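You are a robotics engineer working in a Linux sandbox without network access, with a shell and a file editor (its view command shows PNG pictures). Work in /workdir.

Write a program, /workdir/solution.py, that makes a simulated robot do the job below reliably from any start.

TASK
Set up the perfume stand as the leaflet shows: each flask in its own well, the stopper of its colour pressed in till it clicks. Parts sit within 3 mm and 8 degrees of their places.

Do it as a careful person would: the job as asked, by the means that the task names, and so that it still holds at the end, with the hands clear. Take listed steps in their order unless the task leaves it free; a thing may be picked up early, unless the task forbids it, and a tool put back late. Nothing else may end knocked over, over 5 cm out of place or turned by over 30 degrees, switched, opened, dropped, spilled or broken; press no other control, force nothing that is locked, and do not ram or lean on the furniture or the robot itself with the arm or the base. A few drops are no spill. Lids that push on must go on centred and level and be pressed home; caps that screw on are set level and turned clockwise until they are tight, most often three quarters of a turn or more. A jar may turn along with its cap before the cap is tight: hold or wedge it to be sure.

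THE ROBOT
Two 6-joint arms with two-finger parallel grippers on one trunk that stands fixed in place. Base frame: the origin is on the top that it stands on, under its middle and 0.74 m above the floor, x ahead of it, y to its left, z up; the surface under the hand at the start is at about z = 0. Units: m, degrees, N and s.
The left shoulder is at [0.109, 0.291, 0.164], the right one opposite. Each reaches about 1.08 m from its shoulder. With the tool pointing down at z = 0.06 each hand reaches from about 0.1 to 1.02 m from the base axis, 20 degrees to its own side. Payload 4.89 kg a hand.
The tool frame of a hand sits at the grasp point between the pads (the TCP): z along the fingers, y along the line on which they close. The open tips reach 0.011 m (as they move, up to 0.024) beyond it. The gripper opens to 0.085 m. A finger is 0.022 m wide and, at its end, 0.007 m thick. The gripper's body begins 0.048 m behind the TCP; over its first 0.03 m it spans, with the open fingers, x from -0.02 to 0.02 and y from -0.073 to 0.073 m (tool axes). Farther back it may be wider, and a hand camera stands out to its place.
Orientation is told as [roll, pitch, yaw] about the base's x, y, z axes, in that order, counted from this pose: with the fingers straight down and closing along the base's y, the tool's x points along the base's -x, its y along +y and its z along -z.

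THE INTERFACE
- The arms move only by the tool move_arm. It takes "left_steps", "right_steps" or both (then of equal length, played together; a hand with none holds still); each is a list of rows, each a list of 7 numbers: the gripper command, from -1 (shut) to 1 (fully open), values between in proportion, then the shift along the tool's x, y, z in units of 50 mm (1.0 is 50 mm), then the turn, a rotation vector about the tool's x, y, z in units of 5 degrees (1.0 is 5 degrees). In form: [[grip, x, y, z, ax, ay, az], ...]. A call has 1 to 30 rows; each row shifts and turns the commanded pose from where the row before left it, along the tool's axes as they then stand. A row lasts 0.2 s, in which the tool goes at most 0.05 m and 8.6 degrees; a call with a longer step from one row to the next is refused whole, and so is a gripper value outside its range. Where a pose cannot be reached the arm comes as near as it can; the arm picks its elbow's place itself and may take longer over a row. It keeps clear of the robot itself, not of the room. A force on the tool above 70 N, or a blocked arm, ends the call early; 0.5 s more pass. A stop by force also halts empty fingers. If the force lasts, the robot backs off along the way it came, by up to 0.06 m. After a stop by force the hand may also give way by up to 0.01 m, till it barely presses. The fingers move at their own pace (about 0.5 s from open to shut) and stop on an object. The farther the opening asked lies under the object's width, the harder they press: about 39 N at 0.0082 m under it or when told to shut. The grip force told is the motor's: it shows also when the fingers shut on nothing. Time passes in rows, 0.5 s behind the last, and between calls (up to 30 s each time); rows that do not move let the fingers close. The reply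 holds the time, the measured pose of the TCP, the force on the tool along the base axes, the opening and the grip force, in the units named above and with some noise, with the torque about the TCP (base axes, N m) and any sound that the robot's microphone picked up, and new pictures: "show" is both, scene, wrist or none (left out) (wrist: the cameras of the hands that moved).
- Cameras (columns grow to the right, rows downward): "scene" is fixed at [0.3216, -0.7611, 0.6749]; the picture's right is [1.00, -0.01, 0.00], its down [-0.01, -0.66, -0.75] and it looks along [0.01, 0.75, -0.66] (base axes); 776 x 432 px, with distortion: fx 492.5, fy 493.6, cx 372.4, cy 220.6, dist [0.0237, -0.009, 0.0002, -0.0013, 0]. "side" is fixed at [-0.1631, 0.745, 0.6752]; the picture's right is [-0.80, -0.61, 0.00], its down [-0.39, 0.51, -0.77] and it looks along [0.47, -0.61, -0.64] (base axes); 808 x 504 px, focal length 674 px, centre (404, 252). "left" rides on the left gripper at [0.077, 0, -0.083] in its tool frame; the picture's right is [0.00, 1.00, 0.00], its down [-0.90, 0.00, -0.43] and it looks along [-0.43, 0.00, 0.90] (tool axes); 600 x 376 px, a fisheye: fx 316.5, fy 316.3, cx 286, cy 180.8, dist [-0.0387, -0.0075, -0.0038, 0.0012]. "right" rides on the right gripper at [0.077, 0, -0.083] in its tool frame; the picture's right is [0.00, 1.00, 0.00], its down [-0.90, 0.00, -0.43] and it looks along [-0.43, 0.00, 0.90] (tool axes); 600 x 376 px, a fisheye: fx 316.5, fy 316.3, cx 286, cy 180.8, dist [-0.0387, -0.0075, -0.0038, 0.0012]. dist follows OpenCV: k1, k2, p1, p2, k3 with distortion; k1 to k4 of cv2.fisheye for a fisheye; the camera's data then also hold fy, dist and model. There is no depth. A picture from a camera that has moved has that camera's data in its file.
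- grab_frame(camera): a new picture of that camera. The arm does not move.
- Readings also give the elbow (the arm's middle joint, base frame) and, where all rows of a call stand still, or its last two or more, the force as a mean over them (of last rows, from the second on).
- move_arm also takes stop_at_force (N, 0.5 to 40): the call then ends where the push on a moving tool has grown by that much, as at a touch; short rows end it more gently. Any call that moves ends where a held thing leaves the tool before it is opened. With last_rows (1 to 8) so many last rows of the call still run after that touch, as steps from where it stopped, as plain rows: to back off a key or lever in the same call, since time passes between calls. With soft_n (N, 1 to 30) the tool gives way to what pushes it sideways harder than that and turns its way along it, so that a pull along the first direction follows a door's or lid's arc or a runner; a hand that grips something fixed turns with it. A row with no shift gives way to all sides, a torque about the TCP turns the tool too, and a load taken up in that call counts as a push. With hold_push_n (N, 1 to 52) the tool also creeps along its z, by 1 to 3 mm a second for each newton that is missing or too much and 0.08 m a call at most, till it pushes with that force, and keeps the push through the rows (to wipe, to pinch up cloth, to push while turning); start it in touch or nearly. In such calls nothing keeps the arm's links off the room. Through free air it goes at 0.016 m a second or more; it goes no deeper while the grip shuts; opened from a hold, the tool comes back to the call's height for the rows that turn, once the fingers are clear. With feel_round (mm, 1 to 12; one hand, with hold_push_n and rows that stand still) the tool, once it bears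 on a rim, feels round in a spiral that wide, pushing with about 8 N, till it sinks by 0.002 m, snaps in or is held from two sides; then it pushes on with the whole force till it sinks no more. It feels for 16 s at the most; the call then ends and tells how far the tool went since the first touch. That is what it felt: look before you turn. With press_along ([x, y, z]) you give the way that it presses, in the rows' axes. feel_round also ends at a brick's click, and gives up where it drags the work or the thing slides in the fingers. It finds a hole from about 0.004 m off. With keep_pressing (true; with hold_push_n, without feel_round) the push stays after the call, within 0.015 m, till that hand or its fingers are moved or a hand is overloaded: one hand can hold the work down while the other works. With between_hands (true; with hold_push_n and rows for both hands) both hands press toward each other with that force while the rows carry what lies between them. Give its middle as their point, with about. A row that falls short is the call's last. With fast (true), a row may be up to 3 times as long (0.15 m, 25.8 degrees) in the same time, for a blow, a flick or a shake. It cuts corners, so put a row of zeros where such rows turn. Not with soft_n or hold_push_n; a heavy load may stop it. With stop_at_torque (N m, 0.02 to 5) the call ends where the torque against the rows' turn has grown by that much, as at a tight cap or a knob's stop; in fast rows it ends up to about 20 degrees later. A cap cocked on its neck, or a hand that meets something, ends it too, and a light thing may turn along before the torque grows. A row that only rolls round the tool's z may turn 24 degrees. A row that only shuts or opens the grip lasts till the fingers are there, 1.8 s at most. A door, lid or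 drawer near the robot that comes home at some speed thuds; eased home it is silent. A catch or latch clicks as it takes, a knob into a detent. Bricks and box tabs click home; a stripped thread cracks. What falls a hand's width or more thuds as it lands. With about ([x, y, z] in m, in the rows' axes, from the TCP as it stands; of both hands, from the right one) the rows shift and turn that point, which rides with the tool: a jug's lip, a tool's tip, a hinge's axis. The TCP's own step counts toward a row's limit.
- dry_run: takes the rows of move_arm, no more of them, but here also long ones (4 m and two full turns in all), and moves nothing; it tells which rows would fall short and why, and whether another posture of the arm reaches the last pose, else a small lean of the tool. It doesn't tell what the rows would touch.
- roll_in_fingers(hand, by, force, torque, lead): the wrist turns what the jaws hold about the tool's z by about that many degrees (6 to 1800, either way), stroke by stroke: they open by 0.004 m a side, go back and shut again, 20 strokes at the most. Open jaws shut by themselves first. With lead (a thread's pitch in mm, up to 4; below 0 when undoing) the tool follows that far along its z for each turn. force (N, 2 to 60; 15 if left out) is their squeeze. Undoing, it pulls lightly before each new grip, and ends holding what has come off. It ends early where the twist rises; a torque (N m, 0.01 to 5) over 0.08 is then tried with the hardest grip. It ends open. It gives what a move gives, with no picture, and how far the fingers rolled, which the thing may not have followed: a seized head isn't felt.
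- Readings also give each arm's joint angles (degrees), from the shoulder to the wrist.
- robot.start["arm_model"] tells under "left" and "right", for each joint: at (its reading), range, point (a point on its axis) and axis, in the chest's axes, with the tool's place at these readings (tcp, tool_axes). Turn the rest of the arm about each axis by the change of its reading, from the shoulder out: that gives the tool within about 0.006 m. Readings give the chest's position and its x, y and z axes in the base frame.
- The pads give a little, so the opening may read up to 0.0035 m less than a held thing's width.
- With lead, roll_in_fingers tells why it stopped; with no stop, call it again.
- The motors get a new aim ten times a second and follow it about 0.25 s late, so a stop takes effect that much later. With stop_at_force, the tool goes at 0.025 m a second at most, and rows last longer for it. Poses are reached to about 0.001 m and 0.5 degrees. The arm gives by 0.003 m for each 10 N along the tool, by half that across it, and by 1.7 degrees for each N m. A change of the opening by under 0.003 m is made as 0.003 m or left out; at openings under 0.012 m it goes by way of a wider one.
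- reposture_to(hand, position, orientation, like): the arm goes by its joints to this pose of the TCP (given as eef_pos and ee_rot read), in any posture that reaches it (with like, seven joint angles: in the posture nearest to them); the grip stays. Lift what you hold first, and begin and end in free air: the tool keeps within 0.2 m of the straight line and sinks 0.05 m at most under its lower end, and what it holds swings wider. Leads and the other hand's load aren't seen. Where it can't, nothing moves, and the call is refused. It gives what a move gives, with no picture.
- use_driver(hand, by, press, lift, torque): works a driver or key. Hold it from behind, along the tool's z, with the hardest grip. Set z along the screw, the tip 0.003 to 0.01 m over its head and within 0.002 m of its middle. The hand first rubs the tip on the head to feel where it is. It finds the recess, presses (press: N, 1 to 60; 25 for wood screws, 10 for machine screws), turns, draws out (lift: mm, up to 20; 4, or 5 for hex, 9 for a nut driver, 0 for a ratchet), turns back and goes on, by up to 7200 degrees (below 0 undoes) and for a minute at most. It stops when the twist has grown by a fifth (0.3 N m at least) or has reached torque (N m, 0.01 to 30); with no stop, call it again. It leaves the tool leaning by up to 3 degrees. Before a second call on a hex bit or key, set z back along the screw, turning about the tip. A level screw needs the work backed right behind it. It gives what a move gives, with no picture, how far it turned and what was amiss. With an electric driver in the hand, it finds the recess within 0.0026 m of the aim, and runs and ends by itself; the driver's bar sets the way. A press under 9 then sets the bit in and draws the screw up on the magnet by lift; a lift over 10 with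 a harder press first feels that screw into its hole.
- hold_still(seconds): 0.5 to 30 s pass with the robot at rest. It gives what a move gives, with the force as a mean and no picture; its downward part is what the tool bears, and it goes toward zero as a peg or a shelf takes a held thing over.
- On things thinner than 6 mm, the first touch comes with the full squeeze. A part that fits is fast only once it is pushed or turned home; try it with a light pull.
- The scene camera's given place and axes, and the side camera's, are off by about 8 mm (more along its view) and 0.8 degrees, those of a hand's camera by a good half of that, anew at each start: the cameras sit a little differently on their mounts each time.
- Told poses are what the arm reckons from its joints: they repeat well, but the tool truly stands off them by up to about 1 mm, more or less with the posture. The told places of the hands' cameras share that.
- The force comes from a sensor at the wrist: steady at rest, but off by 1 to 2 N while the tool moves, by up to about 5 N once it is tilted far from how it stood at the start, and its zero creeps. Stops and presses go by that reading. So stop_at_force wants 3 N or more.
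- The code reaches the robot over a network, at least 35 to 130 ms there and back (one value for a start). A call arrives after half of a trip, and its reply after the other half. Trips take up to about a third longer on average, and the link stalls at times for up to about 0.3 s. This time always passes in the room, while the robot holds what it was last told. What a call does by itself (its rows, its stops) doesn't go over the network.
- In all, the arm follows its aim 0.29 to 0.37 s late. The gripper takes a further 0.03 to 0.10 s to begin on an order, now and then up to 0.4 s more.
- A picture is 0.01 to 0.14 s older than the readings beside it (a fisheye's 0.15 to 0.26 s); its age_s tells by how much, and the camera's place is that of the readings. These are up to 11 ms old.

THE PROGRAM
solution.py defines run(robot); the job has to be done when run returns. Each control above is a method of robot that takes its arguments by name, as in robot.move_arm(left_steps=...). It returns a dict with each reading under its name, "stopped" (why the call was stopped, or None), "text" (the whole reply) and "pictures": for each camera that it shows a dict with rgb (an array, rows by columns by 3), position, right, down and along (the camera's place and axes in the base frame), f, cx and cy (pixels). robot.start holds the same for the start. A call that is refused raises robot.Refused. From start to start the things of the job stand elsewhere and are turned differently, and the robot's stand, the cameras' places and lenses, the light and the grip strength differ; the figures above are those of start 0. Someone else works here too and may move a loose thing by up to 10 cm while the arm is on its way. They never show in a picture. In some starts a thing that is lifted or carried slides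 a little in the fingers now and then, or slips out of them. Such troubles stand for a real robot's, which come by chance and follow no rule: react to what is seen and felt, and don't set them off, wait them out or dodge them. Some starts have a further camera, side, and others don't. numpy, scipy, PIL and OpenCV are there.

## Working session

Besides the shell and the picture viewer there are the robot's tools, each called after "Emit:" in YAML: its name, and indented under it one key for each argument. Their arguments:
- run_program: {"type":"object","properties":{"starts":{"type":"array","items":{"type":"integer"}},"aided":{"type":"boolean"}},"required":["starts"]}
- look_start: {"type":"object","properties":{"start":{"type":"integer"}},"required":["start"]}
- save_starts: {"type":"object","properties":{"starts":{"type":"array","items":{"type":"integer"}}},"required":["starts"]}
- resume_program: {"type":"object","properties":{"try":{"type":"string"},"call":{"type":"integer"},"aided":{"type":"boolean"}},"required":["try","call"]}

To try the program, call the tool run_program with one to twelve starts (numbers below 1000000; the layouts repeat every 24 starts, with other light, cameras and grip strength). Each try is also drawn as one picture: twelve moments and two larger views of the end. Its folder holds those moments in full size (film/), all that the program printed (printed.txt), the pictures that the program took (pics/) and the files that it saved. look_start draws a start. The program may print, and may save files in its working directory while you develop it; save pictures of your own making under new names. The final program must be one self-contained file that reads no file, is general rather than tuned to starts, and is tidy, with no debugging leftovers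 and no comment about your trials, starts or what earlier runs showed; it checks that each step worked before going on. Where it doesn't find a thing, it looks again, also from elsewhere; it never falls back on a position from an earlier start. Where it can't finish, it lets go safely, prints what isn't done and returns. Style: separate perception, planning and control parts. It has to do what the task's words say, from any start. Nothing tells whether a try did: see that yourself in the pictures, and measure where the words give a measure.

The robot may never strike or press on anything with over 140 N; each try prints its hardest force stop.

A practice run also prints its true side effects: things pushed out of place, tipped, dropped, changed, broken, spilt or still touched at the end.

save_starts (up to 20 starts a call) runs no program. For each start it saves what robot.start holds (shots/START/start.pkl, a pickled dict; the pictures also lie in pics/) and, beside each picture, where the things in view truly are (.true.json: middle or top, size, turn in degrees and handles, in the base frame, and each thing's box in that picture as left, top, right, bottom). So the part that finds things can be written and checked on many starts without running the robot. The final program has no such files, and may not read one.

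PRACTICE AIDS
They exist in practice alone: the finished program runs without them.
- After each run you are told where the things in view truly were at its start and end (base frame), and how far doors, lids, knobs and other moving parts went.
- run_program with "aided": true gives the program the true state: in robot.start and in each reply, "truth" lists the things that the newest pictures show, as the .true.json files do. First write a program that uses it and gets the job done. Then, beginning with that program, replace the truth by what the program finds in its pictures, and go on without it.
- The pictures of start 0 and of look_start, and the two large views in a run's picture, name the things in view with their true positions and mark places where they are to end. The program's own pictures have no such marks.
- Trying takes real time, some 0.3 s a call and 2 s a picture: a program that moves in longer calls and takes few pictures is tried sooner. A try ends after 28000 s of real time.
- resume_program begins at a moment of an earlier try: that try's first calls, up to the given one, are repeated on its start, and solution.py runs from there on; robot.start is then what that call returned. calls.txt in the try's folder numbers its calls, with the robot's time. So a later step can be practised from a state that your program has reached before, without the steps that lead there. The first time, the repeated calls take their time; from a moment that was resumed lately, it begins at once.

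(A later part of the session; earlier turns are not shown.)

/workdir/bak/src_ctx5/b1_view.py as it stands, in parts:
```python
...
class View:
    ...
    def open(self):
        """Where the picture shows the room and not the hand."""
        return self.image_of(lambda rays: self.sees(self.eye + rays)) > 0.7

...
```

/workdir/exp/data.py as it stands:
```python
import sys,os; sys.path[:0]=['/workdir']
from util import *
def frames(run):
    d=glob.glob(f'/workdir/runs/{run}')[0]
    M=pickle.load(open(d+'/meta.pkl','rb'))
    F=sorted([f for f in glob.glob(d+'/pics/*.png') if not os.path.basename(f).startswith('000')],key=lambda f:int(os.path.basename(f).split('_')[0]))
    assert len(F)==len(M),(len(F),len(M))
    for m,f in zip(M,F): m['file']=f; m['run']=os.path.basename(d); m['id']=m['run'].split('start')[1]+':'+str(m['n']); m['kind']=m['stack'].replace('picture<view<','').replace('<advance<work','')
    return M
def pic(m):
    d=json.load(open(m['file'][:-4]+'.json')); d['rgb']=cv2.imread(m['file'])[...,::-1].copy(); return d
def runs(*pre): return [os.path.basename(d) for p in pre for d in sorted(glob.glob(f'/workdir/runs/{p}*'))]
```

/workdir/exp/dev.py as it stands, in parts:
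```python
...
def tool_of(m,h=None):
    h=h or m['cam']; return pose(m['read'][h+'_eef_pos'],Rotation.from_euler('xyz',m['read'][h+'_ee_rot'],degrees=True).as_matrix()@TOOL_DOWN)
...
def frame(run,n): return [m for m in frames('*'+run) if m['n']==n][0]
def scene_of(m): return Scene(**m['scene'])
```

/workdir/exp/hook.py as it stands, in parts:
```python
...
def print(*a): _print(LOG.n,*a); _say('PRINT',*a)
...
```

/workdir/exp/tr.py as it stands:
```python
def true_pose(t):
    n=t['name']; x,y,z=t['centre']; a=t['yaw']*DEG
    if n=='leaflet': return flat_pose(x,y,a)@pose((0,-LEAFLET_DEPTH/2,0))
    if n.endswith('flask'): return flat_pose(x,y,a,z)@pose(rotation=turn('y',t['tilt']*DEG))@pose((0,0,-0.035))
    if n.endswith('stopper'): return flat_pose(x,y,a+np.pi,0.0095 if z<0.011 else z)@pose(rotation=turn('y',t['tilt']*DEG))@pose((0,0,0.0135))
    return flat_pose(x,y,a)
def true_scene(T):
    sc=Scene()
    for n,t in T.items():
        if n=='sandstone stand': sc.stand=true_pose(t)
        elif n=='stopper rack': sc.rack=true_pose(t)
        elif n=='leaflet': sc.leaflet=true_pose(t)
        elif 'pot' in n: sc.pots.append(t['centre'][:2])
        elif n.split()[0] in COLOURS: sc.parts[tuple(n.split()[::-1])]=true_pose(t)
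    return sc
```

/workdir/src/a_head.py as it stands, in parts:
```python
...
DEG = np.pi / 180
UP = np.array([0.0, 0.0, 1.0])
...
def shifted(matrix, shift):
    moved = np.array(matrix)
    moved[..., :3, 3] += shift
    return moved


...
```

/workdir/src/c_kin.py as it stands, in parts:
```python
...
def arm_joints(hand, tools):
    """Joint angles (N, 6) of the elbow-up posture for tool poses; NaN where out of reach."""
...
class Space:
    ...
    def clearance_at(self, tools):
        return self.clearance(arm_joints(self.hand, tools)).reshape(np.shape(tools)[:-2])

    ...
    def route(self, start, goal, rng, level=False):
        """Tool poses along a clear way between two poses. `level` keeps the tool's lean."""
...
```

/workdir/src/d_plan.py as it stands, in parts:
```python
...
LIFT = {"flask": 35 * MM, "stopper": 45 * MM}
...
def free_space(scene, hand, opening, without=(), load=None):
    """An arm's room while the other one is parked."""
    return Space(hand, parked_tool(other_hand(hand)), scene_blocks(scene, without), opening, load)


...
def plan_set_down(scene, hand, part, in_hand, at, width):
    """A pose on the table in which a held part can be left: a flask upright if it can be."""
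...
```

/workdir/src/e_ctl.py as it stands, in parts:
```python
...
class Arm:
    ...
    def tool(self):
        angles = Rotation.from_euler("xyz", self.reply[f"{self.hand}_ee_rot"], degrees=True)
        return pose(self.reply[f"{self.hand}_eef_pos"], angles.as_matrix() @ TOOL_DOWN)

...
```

```bash
cd /workdir && cat src/c_kin.py src/e_ctl.py
```

```text
# ======================================================================================
# PLANNING
# ======================================================================================

# ---- the arms and the room that they have

# The right arm; the left one is its mirror image, with the same joint readings.
SHOULDER = np.array([0.06, -0.42, 0.164])
UPPER_ARM, FOREARM, WRIST_LINK, TOOL_LINK = 0.425, 0.392, 0.1, 0.242
UPPER_OFFSET, HOUSING_OFFSET, FOREARM_OFFSET, WRIST_OFFSET = 0.138, 0.165, 0.007, 0.134
JOINT_LOW = np.array([-135, -48, 16, -55, 28, -166]) * DEG
JOINT_HIGH = np.array([110, 100, 156, 235, 152, 166]) * DEG
PARKED = np.array([70, -5, 40, 35, 90, 0]) * DEG
MIRROR = np.diag([1.0, -1.0, 1.0, 1.0])
LINK_RADII = np.array([0.074, 0.07, 0.06, 0.062, 0.045, 0.048, 0.048, 0.046])
LINK_BALLS = ((1, [1.0]), (2, [0.3, 0.6, 1.0]), (3, [0, 0.5]), (4, np.linspace(0, 0.9, 8)),
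              (5, [0, 0.35, 0.7]), (6, [-0.2, 0.15, 0.5]), (7, [-0.2, 0.1, 0.45]))

FRONT_WALL_X, SIDE_WALL_Y = 0.75, 0.68
ARM_MARGIN = 8 * MM


def arm_chain(hand, joints):
    """Tool poses (N, 4, 4) and the two ends of each link (N, 8, 2, 3)."""
    pan, lift, elbow, wrist, bend, roll = np.atleast_2d(joints).T[..., None]
    out = np.hstack([np.cos(pan), np.sin(pan), 0 * pan])
    side = np.cross(UP, out)
    pitch = lift + elbow - wrist
    link = np.cos(pitch) * out - np.sin(pitch) * UP
    z = np.cos(bend) * side - np.sin(bend) * (np.sin(pitch) * out + np.cos(pitch) * UP)
    x = -np.cos(roll) * link - np.sin(roll) * np.cross(z, link)
    shoulder = SHOULDER + 0 * out
    knee = shoulder + UPPER_ARM * (np.sin(lift) * out + np.cos(lift) * UP)
    cuff = knee + FOREARM * (np.sin(lift + elbow) * out + np.cos(lift + elbow) * UP)
    centre = cuff + WRIST_OFFSET * side + WRIST_LINK * link
    links = np.array([(shoulder - 0.14 * UP, shoulder),
                      (shoulder, shoulder + HOUSING_OFFSET * side),
                      (shoulder + UPPER_OFFSET * side, knee + UPPER_OFFSET * side),
                      (knee + HOUSING_OFFSET * side, knee + FOREARM_OFFSET * side),
                      (knee + FOREARM_OFFSET * side, cuff + FOREARM_OFFSET * side),
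                      (cuff + FOREARM_OFFSET * side, cuff + WRIST_OFFSET * side),
                      (cuff + WRIST_OFFSET * side, centre),
                      (centre, centre + 0.13 * z)]).transpose(2, 0, 1, 3)
    tools = np.tile(np.eye(4), (len(z), 1, 1))
    tools[:, :3] = np.stack([x, np.cross(z, x), z, centre + TOOL_LINK * z], axis=-1)
    if hand == "left":
        return MIRROR @ tools @ MIRROR, links * [1, -1, 1]
    return tools, links


def arm_joints(hand, tools):
    """Joint angles (N, 6) of the elbow-up posture for tool poses; NaN where out of reach."""
    tools = np.reshape(tools, (-1, 4, 4))
    if hand == "left":
        tools = MIRROR @ tools @ MIRROR
    x, z = tools[:, :3, 0], tools[:, :3, 2]
    centre = tools[:, :3, 3] - TOOL_LINK * z - SHOULDER
    with np.errstate(invalid="ignore"):
        radius = np.hypot(centre[:, 0], centre[:, 1])
        pan = wrap(np.arctan2(centre[:, 1], centre[:, 0]) - np.arcsin(WRIST_OFFSET / radius))
        out = np.stack([np.cos(pan), np.sin(pan), 0 * pan], axis=1)
        bend = np.arccos(np.sum(z * np.cross(UP, out), axis=1))
        pitch = np.arctan2(-np.sum(z * out, axis=1), -z[:, 2])
        link = np.cos(pitch)[:, None] * out - np.sin(pitch)[:, None] * UP
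        cuff = centre - WRIST_LINK * link
        ahead, above = np.sum(cuff * out, axis=1), cuff[:, 2]
        elbow = np.arccos((ahead**2 + above**2 - UPPER_ARM**2 - FOREARM**2)
                          / (2 * UPPER_ARM * FOREARM))
    lift = np.arctan2(ahead, above) - np.arctan2(FOREARM * np.sin(elbow),
                                                 UPPER_ARM + FOREARM * np.cos(elbow))
    roll = np.arctan2(-np.sum(x * np.cross(z, link), axis=1), -np.sum(x * link, axis=1))
    return np.stack([pan, lift, elbow, lift + elbow - pitch, bend, roll], axis=1)


def joint_slack(joints):
    """How far (radians) postures keep from the joints' ends and the shoulder's singularity."""
    _, lift, elbow, wrist, _, _ = joints.T
    ahead = (UPPER_ARM * np.sin(lift) + FOREARM * np.sin(lift + elbow)
             + WRIST_LINK * np.cos(lift + elbow - wrist))
    slack = np.minimum(joints - JOINT_LOW, JOINT_HIGH - joints).min(axis=1)
    return np.nan_to_num(np.minimum(slack, 4 * (ahead - 0.09)), nan=-1.0)


def finger_tip(opening):
    """How far the fingertips stand beyond the TCP; they draw back as they open."""
    return min(FINGER_TIP, np.sqrt(0.057**2 - (opening / 2 - 0.0063) ** 2) - 0.033)


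def hand_balls(opening):
    """Balls (x, y, z, radius) in the tool frame that cover the gripper and its camera."""
    half, tip = opening / 2 / MM, finger_tip(opening) / MM
    balls = [(0, 0, -76, 28), (0, 0, -116, 43), (0, 0, -150, 44), (-35, 0, -99, 29),
             (81, 0, -95, 26), (52, 0, -112, 15)]
    for side in (-1, 1):
        balls += [(x, side * (half + 3.3), tip - z, 3.6) for x in (-7.6, 0, 7.6) for z in (3.5, 10)]
        balls += [(x, side * (half + 6.3), tip - z, 7) for x in (-4.5, 4.5) for z in (14, 23, 32)]
        balls += [(x, side * (half + y), tip - 53, 12) for x in (-8, 8) for y in (8, 22)]
        balls += [(0, side * (0.6 * half + 26), -50, 21), (0, side * (0.2 * half + 45), -70, 22)]
    return np.array(balls) * MM


def part_balls(part):
    """Balls in a part's own frame that cover it while it is carried."""
    kind, colour = part
    if kind == "stopper":
        return np.array([(0, 0, z, r) for z, r in ((9, 10), (-4, 11), (-20, 7), (-32, 4),
                                                   (-43, 4))]) * MM
    x, y = BODY_HALF[colour] - 7 * MM
    body = [(i * x, j * y, z * MM, 10 * MM) for i in (-1, 1) for j in (-1, 1) for z in (9, 23, 37)]
    return np.array(body + [(0, 0, 60 * MM, 12 * MM)])


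def robot_blocks(hand, tool):
    """The post between the arms, and one arm as it stands."""
    ends = arm_chain(hand, arm_joints(hand, tool))[1][0]
    links = [rod(a, b, radius + 5 * MM) for (a, b), radius in zip(ends, LINK_RADII)]
    gripper = block(tool @ pose((0.022, 0, -0.06)), (0.07, 0.06, 0.07), 0.02)
    post = [block(pose((-0.008, 0, 0.088)), (0.08, 0.024, 0.01), 0.005),
            block(pose(), (0.03, 0.03, 0.04), 0.022), rod((0, 0, 0.1), (-0.26, 0, 1.0), 0.025)]
    return links + [gripper] + post


class Space:
    """The room that one arm has, with its fingers at some opening and perhaps a part in them."""

    def __init__(self, hand, other_tool, things, opening, load=None):
        self.hand, self.things = hand, things
        self.robot = robot_blocks(other_hand(hand), other_tool)
        self.balls = hand_balls(opening)
        if load is not None:
            part, in_hand = load
            balls = part_balls(part)
            self.balls = np.vstack([self.balls, np.c_[apply(in_hand, balls[:, :3]), balls[:, 3]]])

    def clearance(self, joints):
        """The least distance from anything, for each posture; below 0 where it is not allowed."""
        joints = np.atleast_2d(joints)
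        slack = joint_slack(joints)
        result = np.where(slack < 0, 0.1 * slack, 1.0)
        near = slack > -10 * DEG
        if near.any():
            result[near] = np.minimum(result[near], self._gaps(joints[near]))
        return result

    def clearance_at(self, tools):
        return self.clearance(arm_joints(self.hand, tools)).reshape(np.shape(tools)[:-2])

    def _gaps(self, joints):
        tools, ends = arm_chain(self.hand, joints)
        links = np.concatenate([[link] * len(shares) for link, shares in LINK_BALLS])
        shares = np.concatenate([shares for _, shares in LINK_BALLS])[:, None]
        centres = np.concatenate([ends[:, links, 0] * (1 - shares) + ends[:, links, 1] * shares,
                                  apply(tools, self.balls[:, :3])], axis=1)
        radii = np.concatenate([LINK_RADII[links], self.balls[:, 3]])
        links = np.concatenate([links, [8] * len(self.balls)])
        bulky = radii > 14 * MM
        radii = radii + ARM_MARGIN * bulky
        gaps = np.minimum(block_gaps(self.things, centres, radii),
                          block_gaps(self.robot, centres, radii + ARM_MARGIN * ~bulky))
        table = centres[..., 2] - radii + np.where(radii < 8 * MM, 10 * MM, 0)
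        walls = np.minimum(FRONT_WALL_X - centres[..., 0], SIDE_WALL_Y - centres[..., 1]) - radii
        least = np.minimum(gaps, np.minimum(table, walls)).min(axis=1)
        for link, first in ((0, 5), (1, 6), (2, 6), (4, 8)):
            chosen = links >= first
            start, span = ends[:, link, :1], ends[:, link, 1:] - ends[:, link, :1]
            offset = centres[:, chosen] - start
            share = np.clip((offset * span).sum(-1) / (span * span).sum(-1), 0, 1)[..., None]
            apart = np.linalg.norm(offset - share * span, axis=-1) - radii[chosen]
            least = np.minimum(least, apart.min(axis=1) - LINK_RADII[link] - 5 * MM)
        return least

    def route(self, start, goal, rng, level=False):
        """Tool poses along a clear way between two poses. `level` keeps the tool's lean."""
        ends = arm_joints(self.hand, [start, goal])
        if not np.isfinite(ends).all():
            raise Setback("a pose is out of reach")
        for margin in (15 * MM, 6 * MM, 1 * MM):
            for count in (0, 40):
                nodes = np.vstack([ends, self._waypoints(start, goal, count, margin, rng, level)])
                path = self._shortest(nodes, margin)
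                if path:
                    return arm_chain(self.hand, np.vstack(path))[0]
        raise Setback("no clear way for the arm")

    def _waypoints(self, start, goal, count, margin, rng, level):
        tools = [shifted(end, UP * rise) for end in (start, goal) for rise in (0.04, 0.1, 0.2)]
        for _ in range(count):
            end = (start, goal)[rng.integers(2)]
            place = (start + rng.random() * (goal - start))[:3, 3] + rng.normal(0, 0.1, 3)
            place[2] = max(place[2], rng.uniform(0.15, 0.4))
            lean = end[:3, :3] if level or rng.random() < 0.5 else TOOL_DOWN
            tools.append(pose(place, turn("z", rng.normal(0, 1.0)) @ lean))
        joints = arm_joints(self.hand, tools)
        return joints[self.clearance(joints) > margin]

    def _sweep(self, first, last):
        """Postures from one to another, so close that each is well within one row's step."""
        probes = arm_chain(self.hand, np.linspace(first, last, 9))[0]
        steps = np.array([gap_between(a, b) for a, b in zip(probes, probes[1:])])
        count = int(np.ceil(8 * np.max(steps / [15 * MM, 3.5 * DEG]))) + 2
        return np.linspace(first, last, count)

    def _shortest(self, nodes, margin):
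        """Shortest way from node 0 to node 1; legs are checked only once they are wanted."""
        ends = arm_chain(self.hand, nodes[:2])[0][:, :3, 3]
        end_gaps = self.clearance(nodes[:2]) - 0.5 * MM
        weights = np.array([1.5, 1.5, 1.0, 0.6, 0.6, 0.3])
        cost = np.linalg.norm((nodes[:, None] - nodes) * weights, axis=-1) + 0.05
        legs = {}
        for _ in range(150):
            before = csgraph.dijkstra(cost, indices=1, return_predecessors=True)[1]
            if before[0] < 0:
                return None
            path = [0]
            while path[-1] != 1:
                path.append(before[path[-1]])
            for a, b in zip(path, path[1:]):
                if (a, b) in legs:
                    continue
                sweep = self._sweep(nodes[a], nodes[b])
                places = arm_chain(self.hand, sweep)[0][:, None, :3, 3]
                eased = (end_gaps + 0.1 * np.linalg.norm(places - ends, axis=-1)).min(axis=1)
                if (self.clearance(sweep) < np.minimum(margin, eased)).any():
                    cost[a, b] = cost[b, a] = 0
                    break
                legs[a, b] = sweep[1:]
            else:
                return [legs[leg] for leg in zip(path, path[1:])]
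        return None


# ======================================================================================
# CONTROL
# ======================================================================================

FULL_OPENING = 85 * MM
ROW_SHIFT, ROW_TURN, ROWS_PER_CALL = 50 * MM, 5 * DEG, 30


class Arm:
    """One arm: keeps its commanded pose, sends rows and reads what comes back."""

    def __init__(self, robot, hand):
        self.robot, self.hand = robot, hand
        self.reply = robot.start
        self.aim = self.tool
        self.opening = self.width

    @property
    def tool(self):
        angles = Rotation.from_euler("xyz", self.reply[f"{self.hand}_ee_rot"], degrees=True)
        return pose(self.reply[f"{self.hand}_eef_pos"], angles.as_matrix() @ TOOL_DOWN)

    @property
    def force(self):
        return np.array(self.reply[f"{self.hand}_force"])

    @property
    def width(self):
        return self.reply[f"{self.hand}_grip_width"]

    @property
    def holds_something(self):
        return self.width > self.opening + 1.5 * MM

    @property
    def heard(self):
        return str(self.reply.get("heard") or "")

    def send(self, tools, **options):
        """One call through the given poses. Tells why it was stopped, or None."""
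        grip = float(np.clip(2 * self.opening / FULL_OPENING - 1, -1, 1))
        rows, last = [], self.aim
        for tool in tools:
            shift, spin = step_between(last, tool)
            rows.append([grip] + np.r_[shift / ROW_SHIFT, spin / ROW_TURN].tolist())
            last = tool
        self.reply = self.robot.move_arm(**{f"{self.hand}_steps": rows}, **options)
        self.aim = self.tool if self.reply["stopped"] else last
        return self.reply["stopped"]

    def follow(self, tools, stride):
        """Along closely spaced poses through free air, easing in and out."""
        kept = [self.aim]
        for index, (tool, ahead) in enumerate(zip(tools, tools[1:])):
            distance, angle = gap_between(kept[-1], ahead)
            if distance > stride or angle > 7.5 * DEG or index in (0, len(tools) - 2):
                kept.append(tool)
        kept = kept[1:] + [tools[-1]]
        for first in range(0, len(kept), ROWS_PER_CALL):
            distance, angle = self._reach(kept[first:first + ROWS_PER_CALL])
        if distance > 0.6 * MM or angle > 0.35 * DEG:
            self._reach(kept[-1:])

    def _reach(self, tools):
        """One call in free air. The aim is then taken from the readings, so that no error adds up."""
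        stopped = self.send(tools)
        if stopped:
            raise Setback(f"the {self.hand} arm {stopped.split(';')[0]}")
        self.aim = self.tool
        distance, angle = gap_between(self.aim, tools[-1])
        if distance > 8 * MM or angle > 3 * DEG:
            raise Setback(f"the {self.hand} arm fell short")
        return distance, angle

    def line(self, goal, stride=20 * MM):
        self.follow(line_between(self.aim, goal, stride / 2, 3.5 * DEG), stride)

    def feel(self, goal, force=5.0, stride=4 * MM):
        """Straight and slowly toward a pose. True if a touch ended the move."""
        tools = line_between(self.aim, goal, stride)
        return any(self.send(tools[first:first + ROWS_PER_CALL], stop_at_force=force)
                   for first in range(0, len(tools), ROWS_PER_CALL))

    def feel_round(self):
        """Lets a held part that bears on a rim find its hole."""
        self.send([self.aim] * 3, hold_push_n=8, feel_round=4)
        self.aim = self.tool

    def rub(self, shift):
        """Presses lightly on what lies under the fingertips, and moves them over it."""
        tools = line_between(self.aim, shifted(self.aim, shift), 2 * MM)
        self.send([self.aim] * 5 + list(tools), hold_push_n=5)
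        self.aim = self.tool

    def grip(self, opening):
        """Sets the fingers and waits till they are at rest."""
        self.opening = opening
        for _ in range(3):
            before = self.width
            self.send([self.aim])
            if abs(self.width - opening) < 2 * MM or abs(self.width - before) < 0.5 * MM:
                break

    def picture(self):
        """A picture from the hand, once the arm has been still for longer than its age."""
        self.send([self.aim])
        return self.robot.grab_frame(camera=self.hand)["pictures"][self.hand]
```

```bash
cd /workdir && cat src/f_job.py
```

```text
# ======================================================================================
# THE JOB
# ======================================================================================

SAFE_HEIGHT = 0.38
TRAVEL_OPENING = 33 * MM
# Points on the left hand's side of the table, each with the hand's turn in degrees.
SURVEY_POINTS = ((0.5, 0.44, 90), (0.42, 0.36, 0), (0.44, 0.06, 0), (0.2, 0.04, 0), (0.24, 0.32, 0))
# Views of the stand: distance, then lean and turn in degrees.
CALIBRATION_LOOKS = ((0.19, 0, 90), (0.32, 15, 20), (0.19, 0, -90), (0.26, 30, -60))
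STAND_SEARCH_LOOKS = ((0.36, 0, 90), (0.36, 0, -90), (0.48, 0, 90), (0.48, 0, -90))
INSPECTION_LOOKS = ((0.22, 30, 90), (0.22, 30, -90))
CLOSE_RANGE, SEARCH_RANGE, SURVEY_RANGE = 0.18, 0.3, 0.48
PRESS_LIMIT = 48.0
TRIES_PER_PART = 14


class Job:
    """The steps of the job, each checked, and what to do when one of them fails."""

    def __init__(self, robot):
        self.troubles = Setback, robot.Refused, cv2.error, np.linalg.LinAlgError
        self.arms = {hand: Arm(robot, hand) for hand in HANDS}
        self.arm = self.arms["right"]
        self.mounts = {hand: Mount() for hand in HANDS}
        self.scene = Scene()
        self.last_seen = {}
        self.held = None
        self.pressed, self.done = set(), set()
        self.tries = dict.fromkeys(PARTS, 0)
        self.mishaps = []
        self.rng = np.random.default_rng(0)

    # ---- getting about

    def space(self):
        other = self.arms[other_hand(self.arm.hand)]
        opening = self.arm.width if self.held else max(self.arm.width, self.arm.opening)
        return Space(self.arm.hand, other.aim, scene_blocks(self.scene), opening, self.held)

    def travel(self, goal):
        try:
            self.arm.follow(self.space().route(self.arm.aim, goal, self.rng, bool(self.held)),
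                            30 * MM if self.held else 43 * MM)
        except Setback:
            self.mishaps.append((self.arm.hand, goal))
            raise

    def park(self):
        self.travel(parked_tool(self.arm.hand))

    def use(self, hand):
        """Only one arm works at a time; the other one is parked."""
        if hand != self.arm.hand:
            self.park()
            self.arm = self.arms[hand]

    def clear_away(self):
        """Lifts both hands well above the table and parks one of them."""
        for arm in self.arms.values():
            arm.line(shifted(arm.aim, UP * max(0.0, SAFE_HEIGHT - arm.aim[2, 3])), 40 * MM)
            arm.grip(TRAVEL_OPENING)
        self.use(other_hand(self.arm.hand))

    def bias(self, hand, tools):
        """Keep to the arm at work, and away from poses at which something has gone wrong."""
        cost = np.full(len(tools), 0.0 if hand == self.arm.hand else 0.5)
        for other, tool in self.mishaps:
            apart = np.abs(tools - tool)
            alike = (apart[:, :3, 3].max(axis=1) < 0.06) & (apart[:, :3, :3].max(axis=(1, 2)) < 0.2)
            cost += 1.5 * alike * (other == hand)
        return cost

    # ---- looking

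    def view(self):
        picture = self.arm.picture()
        return View(picture, self.mounts[self.arm.hand], self.arm.tool, self.arm.width)

    def look(self, target, distance, lean=0.0, yaw=None):
        """A list with one view of a point; it is empty if the hand finds no place to look from."""
        for tool in plan_looks(self.space(), self.arm.aim, np.array(target), distance, lean, yaw):
            with contextlib.suppress(*self.troubles):
                self.travel(tool)
                return [self.view()]
        return []

    def look_around(self, target, distance):
        """Views of a point from three sides."""
        yaws = self.rng.uniform(-np.pi, np.pi) + np.array([0, 120, 240]) * DEG
        return [view for yaw in yaws for view in self.look(target, distance, 32 * DEG, yaw)]

    def look_at_stand(self, looks, height=STAND_TOP):
        stand = self.scene.stand
        return [view for distance, lean, yaw in looks for view in
                self.look(stand[:3, 3] + UP * height, distance, lean * DEG, yaw_of(stand) + yaw * DEG)]

    def survey(self, scatter):
        """Views of the whole table, from both hands; `scatter` varies where from."""
        views = []
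        for hand in (self.arm.hand, other_hand(self.arm.hand)):
            self.use(hand)
            side = 1 if hand == "left" else -1
            for x, y, yaw in SURVEY_POINTS:
                dx, dy, lean, spin = scatter * self.rng.uniform(-1, 1, 4) * (0.08, 0.1, 0.5, np.pi)
                views += self.look((x + dx, side * y + dy, 0), SURVEY_RANGE, abs(lean), side * yaw * DEG + spin)
        return views

    def prepare(self, scatter):
        """Finds the things, and measures how each hand's camera sits."""
        views = self.survey(scatter)
        self.scene = read_landmarks(views)
        for hand in (self.arm.hand, other_hand(self.arm.hand)):
            self.use(hand)
            views += self.look_at_stand(CALIBRATION_LOOKS)
            own = [view for view in views if view.mount is self.mounts[hand]]
            self.scene.stand = calibrate(own, self.scene.stand)
        self.scene = read_scene(views)

    def lose(self, part, at):
        """Notes that a part is not at the pose where it was taken to be."""
        self.scene.parts.pop(part, None)
        self.done.discard(part)
        self.last_seen[part] = middle_of(part, at) * (1, 1, 0) + UP * STAND_TOP

    def search(self, part):
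        """Looks for a part around where it last was, then over the whole table."""
        views = []
        for attempt in range(3):
            if attempt > 0:
                views += self.survey(scatter=attempt - 1)
            elif part in self.last_seen:
                views += self.look_around(self.last_seen.pop(part), SEARCH_RANGE)
            if views:
                update_boxes(views, self.scene)
                home = self.scene.home(part)
                guesses = [home] * int(part[0] == "stopper" and head_shows(views, part, home))
                guesses.append(find_part(views, self.scene, part))
                if any(self.measure(part, at, all_round=True) for at in guesses if at is not None):
                    return
        self.tries[part] += TRIES_PER_PART // 3
        raise Setback(f"the {name_of(part)} is not found")

    def search_stand(self):
        """Rises clear of the stand and looks for it around where it last was."""
        self.travel(shifted(self.arm.aim, UP * FLASK_HEIGHT))
        for look in STAND_SEARCH_LOOKS:
            if (views := self.look_at_stand([look])) and update_boxes(views, self.scene):
                return
        raise Setback("the stand is not found")

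    def measure(self, part, at, all_round=False):
        """Notes the exact pose of a part that is roughly at `at`; False if it is not seen there.

        One view from above does for a part at rest, unless it lies and `all_round` is asked for.
        """
        standing_flask = part[0] == "flask" and at[2, 2] > 0.9
        from_above = self.scene.rests(part, at) and (standing_flask or not all_round)
        views = (self.look if from_above else self.look_around)(middle_of(part, at), CLOSE_RANGE)
        found = measure_part(views, self.scene, part, at) if views else None
        if found is not None:
            self.scene.parts[part] = found
        return found is not None

    def examine(self, part):
        """Measures a part's pose from close by, after a search if it is not where it was."""
        at = self.scene.parts[part]
        if not self.measure(part, at):
            self.lose(part, at)
            self.search(part)

    def confirm(self, part, tolerance=3 * MM):
        """Checks from where the hand stands that a part is still where it was measured."""
        at = self.scene.parts[part]
        found = track_part([self.view()], self.scene, part, at)
        if found is None:
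            self.lose(part, at)
            raise Setback(f"the {name_of(part)} is no longer where it was")
        self.scene.parts[part] = found
        if np.linalg.norm(middle_of(part, found) - middle_of(part, at)) > tolerance:
            raise Setback(f"the {name_of(part)} has shifted")

    def check_load(self, view):
        """Measures how the part now sits in the fingers."""
        part, in_hand = self.held
        found = track_held(view, part, in_hand)
        if found is None:
            raise Setback(f"the {name_of(part)} does not sit well in the fingers")
        self.held = part, found

    def inspect(self):
        """Looks the finished stand over; a stopper that is not at its place is due again, with its flask."""
        views = self.look_at_stand(INSPECTION_LOOKS, FLASK_HEIGHT)
        if not views:
            raise Setback("the stand cannot be looked over")
        update_boxes(views, self.scene)
        for colour in COLOURS:
            stopper = "stopper", colour
            if not head_shows(views, stopper, self.scene.home(stopper)):
                self.lose(stopper, self.scene.home(stopper))
                self.done.discard(("flask", colour))

    # ---- taking and setting down

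    def descend(self, part, tool):
        """Lowers the empty fingers to a part, and stops if they meet anything before."""
        arm = self.arm
        if arm.feel(tool) and (arm.tool - tool)[2, 3] > 2 * MM:
            self.mishaps.append((arm.hand, tool))
            self.lose(part, self.scene.parts[part])
            raise Setback(f"the fingers touched something on the way to the {name_of(part)}")

    def pick(self, part, grasp):
        arm, tool = self.arm, grasp.tool
        arm.grip(grasp.opening)
        self.travel(shifted(tool, UP * LIFT[part[0]]))
        self.confirm(part)
        self.descend(part, tool)
        self.confirm(part)
        arm.grip(max(0.0, grasp.width - (9 * MM if grasp.width < 30 * MM else 4 * MM)))
        if abs(arm.width - grasp.width) > 2.5 * MM:
            self.mishaps.append((arm.hand, tool))
            raise Setback(f"the fingers did not close on the {name_of(part)}")
        self.held = part, clamped(np.linalg.inv(arm.tool) @ self.scene.parts.pop(part))
        arm.line(shifted(tool, UP * LIFT[part[0]]), 12 * MM)
        if not arm.holds_something:
            raise Setback(f"the {name_of(part)} has slipped out")

    def hover_over_home(self, part, on_stand):
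        """Brings the held part over its place, by sight. Gives the tool pose that puts it there.

        Where a flask hides the stand's bars, it goes by a fresh look from higher up.
        """
        def hover():
            place = self.scene.stand @ on_stand @ np.linalg.inv(self.held[1])
            return shifted(place, UP * LIFT[part[0]])

        searched = False
        for _ in range(4):
            self.travel(hover())
            view = self.view()
            self.check_load(view)
            if (stand := track_stand(view, self.scene, self.held)) is not None:
                self.scene.move_stand(stand)
            elif not searched:
                self.search_stand()
                searched = True
                continue
            elif part[0] == "stopper":
                break
            distance, angle = gap_between(self.arm.tool, hover())
            if distance < 4 * MM and angle < 5 * DEG:
                self.arm.line(hover())
                return shifted(hover(), -UP * LIFT[part[0]])
        self.mishaps.append((self.arm.hand, hover()))
        self.done.discard(("flask", part[1]))
        raise Setback(f"the {name_of(part)} is not seen over its place")

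    def release(self, at, opening):
        part, _ = self.held
        self.held = None
        self.scene.parts[part] = at
        self.arm.grip(opening)
        self.arm.line(shifted(self.arm.aim, UP * LIFT[part[0]]), 15 * MM)

    def lay_down(self, goal, opening):
        part, in_hand = self.held
        place = goal @ np.linalg.inv(in_hand)
        self.travel(shifted(place, UP * LIFT[part[0]]))
        self.arm.feel(shifted(place, -UP * 0.5 * MM), 4.0, 3 * MM)
        self.release(goal, opening)

    def seat_flask(self, part, on_stand, opening):
        """Lowers the held flask till it bears on the floor of its well."""
        arm = self.arm
        for _ in range(3):
            place = self.hover_over_home(part, on_stand)
            touched = arm.feel(shifted(place, -UP * 7 * MM), 5.0, 3 * MM)
            if (arm.tool - place)[2, 3] > 4 * MM:
                arm.feel_round()
            if touched and (arm.tool - place)[2, 3] < 4 * MM:
                self.release(place @ self.held[1], opening)
                return
            arm.line(shifted(place, UP * LIFT["flask"]), 12 * MM)
        raise Setback(f"the {name_of(part)} does not go into its well")

    def insert_stopper(self, part, on_stand, opening):
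        """Lowers the held stopper into the neck. Depth is what the camera tells least well, so
        a wand that meets the rim is tried nearer and farther."""
        arm = self.arm
        for depth in (0, 4 * MM, -4 * MM, 8 * MM, -8 * MM):
            place = self.hover_over_home(part, on_stand)
            aside = shifted(place, depth * unit(-(place[:3, :3] @ CAMERA_AT) * (1, 1, 0)))
            arm.line(shifted(aside, UP * LIFT["stopper"]))
            arm.feel(shifted(aside, UP * 3 * MM), 4.0, 3 * MM)
            if (arm.tool - place)[2, 3] < 16 * MM:
                self.release(place @ self.held[1], opening)
                return
            arm.line(shifted(aside, UP * LIFT["stopper"]), 12 * MM)
        raise Setback(f"the {name_of(part)} does not go into the neck")

    def press(self, part):
        """Presses a stopper that stands in its flask till it clicks.

        One that was pressed before, and bears the whole force again at its place, is home already.
        """
        hand, tool = plan_press(self.scene, part, self.arm.hand, self.arm.aim)
        self.use(hand)
        arm, above = self.arm, shifted(tool, UP * 20 * MM)
        self.travel(above)
        self.confirm(part, 6 * MM)
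        arm.grip(0.0)
        free = arm.force[2]
        if arm.feel(shifted(tool, UP * 3 * MM), 5.0, 3 * MM):
            self.lose(part, self.scene.home(part))
            raise Setback(f"the {name_of(part)} stands too high")
        clicked = False
        while not clicked and arm.force[2] - free < PRESS_LIMIT:
            if arm.send([shifted(arm.aim, -UP * 2 * MM)] * 2) or (arm.tool - tool)[2, 3] < -5 * MM:
                self.lose(part, self.scene.home(part))
                raise Setback(f"the fingertips did not bear on the {name_of(part)}")
            clicked = "snap" in arm.heard or "click" in arm.heard
        self.scene.parts[part] = self.scene.home(part)
        arm.line(above, 10 * MM)
        arm.grip(TRAVEL_OPENING)
        pressed_before = part in self.pressed
        self.pressed.add(part)
        self.confirm(part, 5 * MM)
        if not clicked and not pressed_before:
            raise Setback(f"the {name_of(part)} gave no click")

    def roll_clear(self, part):
        """Rolls a stopper that lies too close to something for the fingers a little away from it."""
        stroke = plan_roll(self.scene, part, self.bias)
        if stroke is None:
            raise Setback(f"no hand can take the {name_of(part)}")
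        self.use(stroke.hand)
        arm = self.arm
        arm.grip(0.0)
        self.travel(shifted(stroke.first, UP * ROLL_LIFT))
        self.descend(part, shifted(stroke.first, UP * MM))
        arm.rub((stroke.last - stroke.first)[:3, 3])
        self.scene.parts[part] = stroke.goal
        arm.line(shifted(stroke.last, UP * ROLL_LIFT), 10 * MM)
        self.examine(part)
        if gap_between(self.scene.parts[part], stroke.goal)[0] > gap_between(stroke.first, stroke.last)[0] / 3:
            self.mishaps.append((stroke.hand, stroke.first))

    # ---- the order of things

    def advance(self, part):
        """Takes a part one step toward being done."""
        if part not in self.scene.parts:
            self.search(part)
        elif part not in self.scene.installed():
            self.move(part)
        else:
            (self.press if part[0] == "stopper" else self.examine)(part)
            if part in self.scene.installed():
                self.done.add(part)

    def move(self, part):
        """Carries a part to its place, or to a spot from where it can be carried there."""
        plan = plan_move(self.scene, part, self.bias)
        self.use(plan.hand if plan else self.arm.hand)
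        self.examine(part)
        if part in self.scene.installed():
            return
        plan = plan_move(self.scene, part, self.bias)
        if plan is None:
            self.roll_clear(part)
            return
        self.use(plan.hand)
        self.pick(part, plan.grasp)
        if self.scene.is_home(part, plan.goal):
            self.check_load(self.view())
            insert = self.seat_flask if part[0] == "flask" else self.insert_stopper
            insert(part, np.linalg.inv(self.scene.stand) @ plan.goal, plan.grasp.opening)
        else:
            self.lay_down(plan.goal, plan.grasp.opening)

    def next_part(self):
        """Lost parts first, then flasks, then stoppers; among them, the easiest to get at."""
        def effort(part):
            if part not in self.scene.parts or part in self.scene.installed():
                return -1
            plan = plan_move(self.scene, part, self.bias)
            return (plan.cost if plan else 50) + max(0, self.tries[part] - 3)

        due = [part for part in PARTS if part not in self.done and self.tries[part] < TRIES_PER_PART]
        lost = [part for part in due if part not in self.scene.parts]
        flasks = [part for part in due if part[0] == "flask"]
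        stoppers = [part for part in due if ("flask", part[1]) in self.done]
        return min(lost or flasks or stoppers, key=effort, default=None)

    def free_hand(self):
        """Backs the hand off; what it still holds is set down on a free spot of the table."""
        arm = self.arm
        arm.send([arm.aim] * 2)
        if self.held and not arm.holds_something:
            self.lose(self.held[0], arm.tool @ self.held[1])
            self.held = None
        if not self.held:
            arm.grip(max(arm.width + 6 * MM, 20 * MM) if arm.holds_something else arm.opening)
        rises = [shifted(arm.aim, UP * rise) for rise in (0.01, 0.03, 0.05)]
        arm.line(rises[np.argmax(self.space().clearance_at(rises))], 12 * MM)
        if self.held:
            part, in_hand = self.held
            goal = plan_set_down(self.scene, arm.hand, part, in_hand, arm.tool @ in_hand, arm.width)
            self.lay_down(goal, arm.width + 10 * MM)
        arm.grip(TRAVEL_OPENING)

    def recover(self):
        """Frees the hand after a setback. As a last resort, a part is lowered where it is and let go."""
        if not any(self.attempt(self.free_hand) for _ in range(3)) and self.held:
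            arm, (part, in_hand) = self.arm, self.held
            arm.feel(shifted(arm.aim, -UP * arm.aim[2, 3]), 4.0)
            at = arm.tool @ in_hand
            self.attempt(self.release, at, arm.width + 10 * MM)
            self.lose(part, at)

    def attempt(self, step, *arguments):
        """Runs a step and tells whether it worked."""
        try:
            step(*arguments)
        except self.troubles as trouble:
            print(f"Setback: {trouble}.")
            return False
        return True

    def work(self):
        self.attempt(self.clear_away)
        if not any(self.attempt(self.prepare, scatter) for scatter in (0, 0.3, 1, 1)):
            return
        while part := self.next_part():
            self.tries[part] += 1
            if not self.attempt(self.advance, part):
                self.recover()
            if len(self.done) == len(PARTS):
                self.inspect()

    def withdraw(self):
        for _ in range(3):
            if self.attempt(self.park):
                return
            self.recover()


def run(robot):
    job = Job(robot)
    job.attempt(job.work)
    job.attempt(job.withdraw)
    missing = [name_of(part) for part in PARTS if part not in job.done]
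    print("Not done: " + ", ".join(missing) + "." if missing else "The perfume stand is set up.")
```

```bash
cd /workdir && cat src/a_head.py
```

```text
"""Sets up the perfume stand: every flask into its well, then every stopper pressed into its flask.

The file has five parts: the sizes of the things, perception (hand-camera pictures to poses),
planning (kinematics, clearances, grasps, routes), control (one arm's guarded moves) and the job.
Poses are 4 x 4 matrices in the base frame; lengths are in metres and angles in radians.
"""
import contextlib
import functools
import itertools
from dataclasses import dataclass, field, replace

import cv2
import numpy as np
from scipy import ndimage, optimize
from scipy.sparse import csgraph
from scipy.spatial.transform import Rotation

# ======================================================================================
# THE THINGS AND SOME GEOMETRY
# ======================================================================================

MM = 0.001
DEG = np.pi / 180
UP = np.array([0.0, 0.0, 1.0])
HANDS = ("left", "right")
COLOURS = ("red", "orange", "green", "blue")
PARTS = tuple(itertools.product(("flask", "stopper"), COLOURS))

# Stand: origin under its middle, x along the row of wells, a colour bar before each well.
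STAND_SIZE = np.array([290, 95, 36]) * MM
STAND_TOP = STAND_SIZE[2]
WELL_X = dict(zip(COLOURS, np.array([-105, -35, 35, 105]) * MM))
WELL_Y, WELL_FLOOR = 8 * MM, 19 * MM
BAR_Y, BAR_HALF = -33 * MM, np.array([20, 4.5]) * MM

TABLE_MIDDLE, TABLE_HALF = np.array([0.36, 0.0]), np.array([0.39, 0.72])
RACK_SIZE, RACK_HOLE_X = np.array([190, 60, 40]) * MM, np.array([-63, -21, 21, 63]) * MM
BOXES = {"rack": RACK_SIZE, "stand": STAND_SIZE}

# Leaflet: origin at the middle of its lower edge, leaning back toward its +y.
LEAFLET_WIDTH, LEAFLET_LENGTH, LEAFLET_DEPTH, LEAFLET_SLOPE = 0.42, 0.305, 0.193, 60 * DEG

# Flask: origin under its foot, z up through the neck.
FLASK_HEIGHT, BODY_HEIGHT = 70 * MM, 44 * MM
NECK_RADIUS, NECK_FOOT, NECK_MIDDLE = 9.2 * MM, 52.5 * MM, 61.5 * MM
BODY_HALF = dict(zip(COLOURS, np.array([[18, 18], [16.5, 16.5], [17, 19.6], [22, 11.5]]) * MM))
SYMMETRY = {"red": 12, "orange": 4, "green": 6, "blue": 2}

# Stopper: origin in the middle of its head's barrel, z from the wand toward the head's point.
HEAD_RADIUS, HEAD_POINT, COLLAR_DROP, WAND_DROP = 9.5 * MM, 19.5 * MM, 14.5 * MM, 46.5 * MM

# Hand, in the tool frame.
FINGER_TIP, FINGER_HALF_WIDTH, FINGER_THICKNESS = 23.5 * MM, 11 * MM, 7 * MM
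CAMERA_AT = np.array([0.077, 0.0, -0.083])
TOOL_DOWN = np.diag([-1.0, 1.0, -1.0])


def pose(position=(0, 0, 0), rotation=None):
    matrix = np.eye(4)
    matrix[:3, 3] = position
    if rotation is not None:
        matrix[:3, :3] = rotation
    return matrix


def turn(axis, angle):
    return Rotation.from_euler(axis, angle).as_matrix()


def flat_pose(x, y, yaw, z=0.0):
    c, s = np.cos(yaw), np.sin(yaw)
    return pose((x, y, z), [[c, -s, 0], [s, c, 0], [0, 0, 1]])


def yaw_of(matrix):
    return np.arctan2(matrix[1, 0], matrix[0, 0])


def shifted(matrix, shift):
    moved = np.array(matrix)
    moved[..., :3, 3] += shift
    return moved


def apply(matrix, points):
    """Points (P, 3) carried by one pose or by a stack of poses."""
    return np.asarray(points) @ np.swapaxes(matrix[..., :3, :3], -1, -2) + matrix[..., None, :3, 3]


def unit(vector):
    return vector / (np.linalg.norm(vector, axis=-1, keepdims=True) + 1e-12)


def directions(count):
    """Unit vectors spread evenly over all directions."""
    z, angle = 1 - (2 * np.arange(count) + 1) / count, np.pi * (3 - np.sqrt(5)) * np.arange(count)
    return np.stack([np.sqrt(1 - z * z) * np.cos(angle), np.sqrt(1 - z * z) * np.sin(angle), z], axis=1)


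def wrap(angle):
    return (angle + np.pi) % (2 * np.pi) - np.pi


def step_between(start, end):
    """Shift and rotation vector from one pose to another, in the axes of the first."""
    step = np.linalg.inv(start) @ end
    return step[:3, 3], Rotation.from_matrix(step[:3, :3]).as_rotvec()


def gap_between(start, end):
    return tuple(np.linalg.norm(part) for part in step_between(start, end))


def line_between(start, end, stride, twist=7 * DEG):
    """Poses on the straight way to `end`, without `start`."""
    shift, spin = step_between(start, end)
    count = max(1, int(np.ceil(max(np.linalg.norm(shift) / stride, np.linalg.norm(spin) / twist))))
    return np.array([start @ pose(shift * share, Rotation.from_rotvec(spin * share).as_matrix())
                     for share in np.arange(1, count + 1) / count])


class Setback(Exception):
    """A step did not work; the job looks again and tries anew."""


@dataclass
class Scene:
    """What is known of the table. Parts are keyed by (kind, colour)."""
    stand: np.ndarray = None
    rack: np.ndarray = None
    leaflet: np.ndarray = None
    pots: list = field(default_factory=list)
    parts: dict = field(default_factory=dict)

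    def home(self, part):
        """The pose in which a part belongs."""
        kind, colour = part
        height = WELL_FLOOR + (FLASK_HEIGHT + COLLAR_DROP if kind == "stopper" else 0)
        return self.stand @ pose((WELL_X[colour], WELL_Y, height))

    def is_home(self, part, at):
        return gap_between(self.home(part), at)[0] < 5 * MM and at[2, 2] > 0.98

    def installed(self):
        """The parts that stand upright at their places."""
        return [part for part, at in self.parts.items() if self.is_home(part, at)]

    def settled(self, part, at):
        """The nearest pose in which a part rests: at its place, or on the stand, the rack or the table."""
        if gap_between(self.home(part), at)[0] < 12 * MM and at[2, 2] > 0.9:
            return self.home(part) @ flat_pose(0, 0, yaw_of(at) - yaw_of(self.stand))
        rest = on_table(part, at)
        rest[:2, 3] += (middle_of(part, at) - middle_of(part, rest))[:2]
        for name, size in BOXES.items():
            box = getattr(self, name)
            if box is not None and (np.abs(apply(np.linalg.inv(box), [middle_of(part, at)])) < size / 2)[0, :2].all():
                return shifted(rest, UP * size[2])
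        return rest

    def rests(self, part, at):
        distance, angle = gap_between(self.settled(part, at), at)
        return distance < 5 * MM and angle < 5 * DEG

    def move_stand(self, stand):
        """Notes a new pose of the stand; what is in it goes along."""
        for part in self.installed():
            self.parts[part] = stand @ np.linalg.inv(self.stand) @ self.parts[part]
        self.stand = stand


def other_hand(hand):
    return HANDS[hand == "left"]


def name_of(part):
    return f"{part[1]} {part[0]}"


def middle_of(part, at):
    return at[:3, 3] + at[:3, 2] * (28 * MM if part[0] == "flask" else -3 * MM)


def on_table(part, at):
    """The nearest pose in which a part rests on the table."""
    kind, colour = part
    x, y = at[:2, 3]
    if kind == "flask" and at[2, 2] > 0.7:
        return flat_pose(x, y, yaw_of(at))
    lying = flat_pose(x, y, np.arctan2(at[1, 2], at[0, 2])) @ pose(rotation=turn("y", 90 * DEG))
    if kind == "stopper":
        return shifted(lying, UP * HEAD_RADIUS) @ flat_pose(0, 0, yaw_of(lying.T @ at))
    faces = 6 if colour == "green" else 4
    face = round(yaw_of(lying.T @ at) / (2 * np.pi) * faces)
    height = BODY_HALF[colour][face % 2 if faces == 4 else 0]
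    return shifted(lying, UP * height) @ flat_pose(0, 0, 2 * np.pi * face / faces)


def block(frame, half=(0, 0, 0), rounding=0.0):
    """An obstacle: a box about a frame's origin, grown all round by `rounding`."""
    return frame, np.array(half, float), rounding


def rod(start, end, radius):
    start, end = np.array(start, float), np.array(end, float)
    axes = np.linalg.svd((end - start)[None])[2].T
    return block(pose((start + end) / 2, axes), (np.linalg.norm(end - start) / 2, 0, 0), radius)


def part_blocks(part, at):
    def along(low, high, radius):
        return rod(*apply(at, [(0, 0, low * MM), (0, 0, high * MM)]), radius * MM)

    kind, colour = part
    if kind == "stopper":
        return [along(-7, 10, 9.5), along(-25, -15, 5), along(-45, -25, 2)]
    half = np.append(BODY_HALF[colour], BODY_HEIGHT / 2) - 4 * MM
    return [block(at @ pose(UP * BODY_HEIGHT / 2), half, 5 * MM), along(45, 63, 10.5)]


def thing_blocks(scene, without=()):
    """The things that are found on the table."""
    blocks = [rod((x, y, 0.02), (x, y, 0.04), 0.085) for x, y in scene.pots]
    if scene.leaflet is not None:
        sheet = scene.leaflet @ pose(rotation=turn("x", LEAFLET_SLOPE)) @ pose((0, LEAFLET_LENGTH / 2, 0))
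        blocks.append(block(sheet, (LEAFLET_WIDTH / 2, LEAFLET_LENGTH / 2, 0), 4 * MM))
        blocks.append(block(scene.leaflet @ pose((0, 0.7 * LEAFLET_DEPTH, 0)),
                            (LEAFLET_WIDTH / 2, 0.3 * LEAFLET_DEPTH, 0.13)))
    for name, size in BOXES.items():
        if getattr(scene, name) is not None and name not in without:
            blocks.append(block(getattr(scene, name), size * [0.5, 0.5, 1]))
    for part, at in scene.parts.items():
        if part not in without:
            blocks += part_blocks(part, at)
    return blocks


def scene_blocks(scene, without=()):
    """What the arms keep off: the things, and all the room that those not found yet may take up."""
    blocks = thing_blocks(scene, without)
    if scene.leaflet is None:
        blocks.append(block(pose((0.62, 0, 0)), (0.12, 0.5, 0.27)))
    if not scene.parts:
        blocks.append(block(pose((0.45, 0, 0)), (0.25, 0.6, FLASK_HEIGHT)))
    return blocks


def block_gaps(blocks, centres, radii):
    """For each ball (N, B), its distance from the nearest block."""
    flat = centres.reshape(-1, 3).astype(np.float32).T.copy()
    nearest = np.full(flat.shape[1], np.inf, np.float32)
    for frame, half, rounding in blocks:
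        frame = frame.astype(np.float32)
        local = np.abs(frame[:3, :3].T @ (flat - frame[:3, 3:])) - half[:, None].astype(np.float32)
        np.maximum(local, 0, out=local)
        np.minimum(nearest, np.sqrt((local * local).sum(axis=0)) - rounding, out=nearest)
    return nearest.reshape(centres.shape[:-1]) - radii
```

```bash
cd /workdir && export OMP_NUM_THREADS=1 && cat > /tmp/t9.py <<'E'
exec(open('/workdir/exp/dev.py').read())
np.set_printoptions(precision=3)
m=frame('026_start94',331); sc=scene_of(m); h=m['cam']; tool=tool_of(m)
part,inh=m['held']
sp=free_space(sc,h,0.019,load=m['held'])
print(h,tool, sc.stand[:3,3])
goal=plan_set_down(sc,h,part,inh,tool@inh,0.019); place=shifted(goal@np.linalg.inv(inh),UP*LIFT[part[0]])
print(place, arm_joints(h,[tool,place])/DEG, sp.clearance_at([tool,place]))
for level in (True,False):
  for seed in range(6):
    t=time.time()
    try: r=len(sp.route(tool,place,np.random.default_rng(seed),level))
    except Setback as e: r=e
    print(level,seed,r,round(time.time()-t,1))
E
python /tmp/t9.py; python /tmp/t8.py
```

```text
right [[ 0.109  0.989  0.103  0.218]
 [ 0.697 -0.15   0.701 -0.548]
 [ 0.708 -0.005 -0.706  0.072]
 [ 0.     0.     0.     1.   ]] [ 0.198 -0.204  0.   ]
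[[-0.415 -0.862 -0.291  0.203]
 [-0.581  0.498 -0.644 -0.022]
 [ 0.7   -0.098 -0.707  0.072]
 [ 0.     0.     0.     1.   ]] [[-90.125  -7.433 141.46   89.221  84.194   6.214]
 [ 55.908  26.572  99.488  81.499  96.885   1.053]] [0.033 0.043]
True 0 no clear way for the arm 1.6
True 1 no clear way for the arm 1.5
True 2 no clear way for the arm 1.6
True 3 no clear way for the arm 1.5
True 4 no clear way for the arm 1.8
True 5 no clear way for the arm 1.6
False 0 no clear way for the arm 1.8
False 1 no clear way for the arm 1.8
False 2 no clear way for the arm 1.6
False 3 no clear way for the arm 1.2
False 4 no clear way for the arm 1.7
False 5 no clear way for the arm 1.6
right [ 0.218 -0.548  0.072] [ 0.033  0.036  0.032  0.019 -0.001  0.04 ] [[-90.125  -7.433 141.46   89.221  84.194   6.214]]
[ 0.033  0.036  0.032  0.019 -0.001  0.04 ]
```

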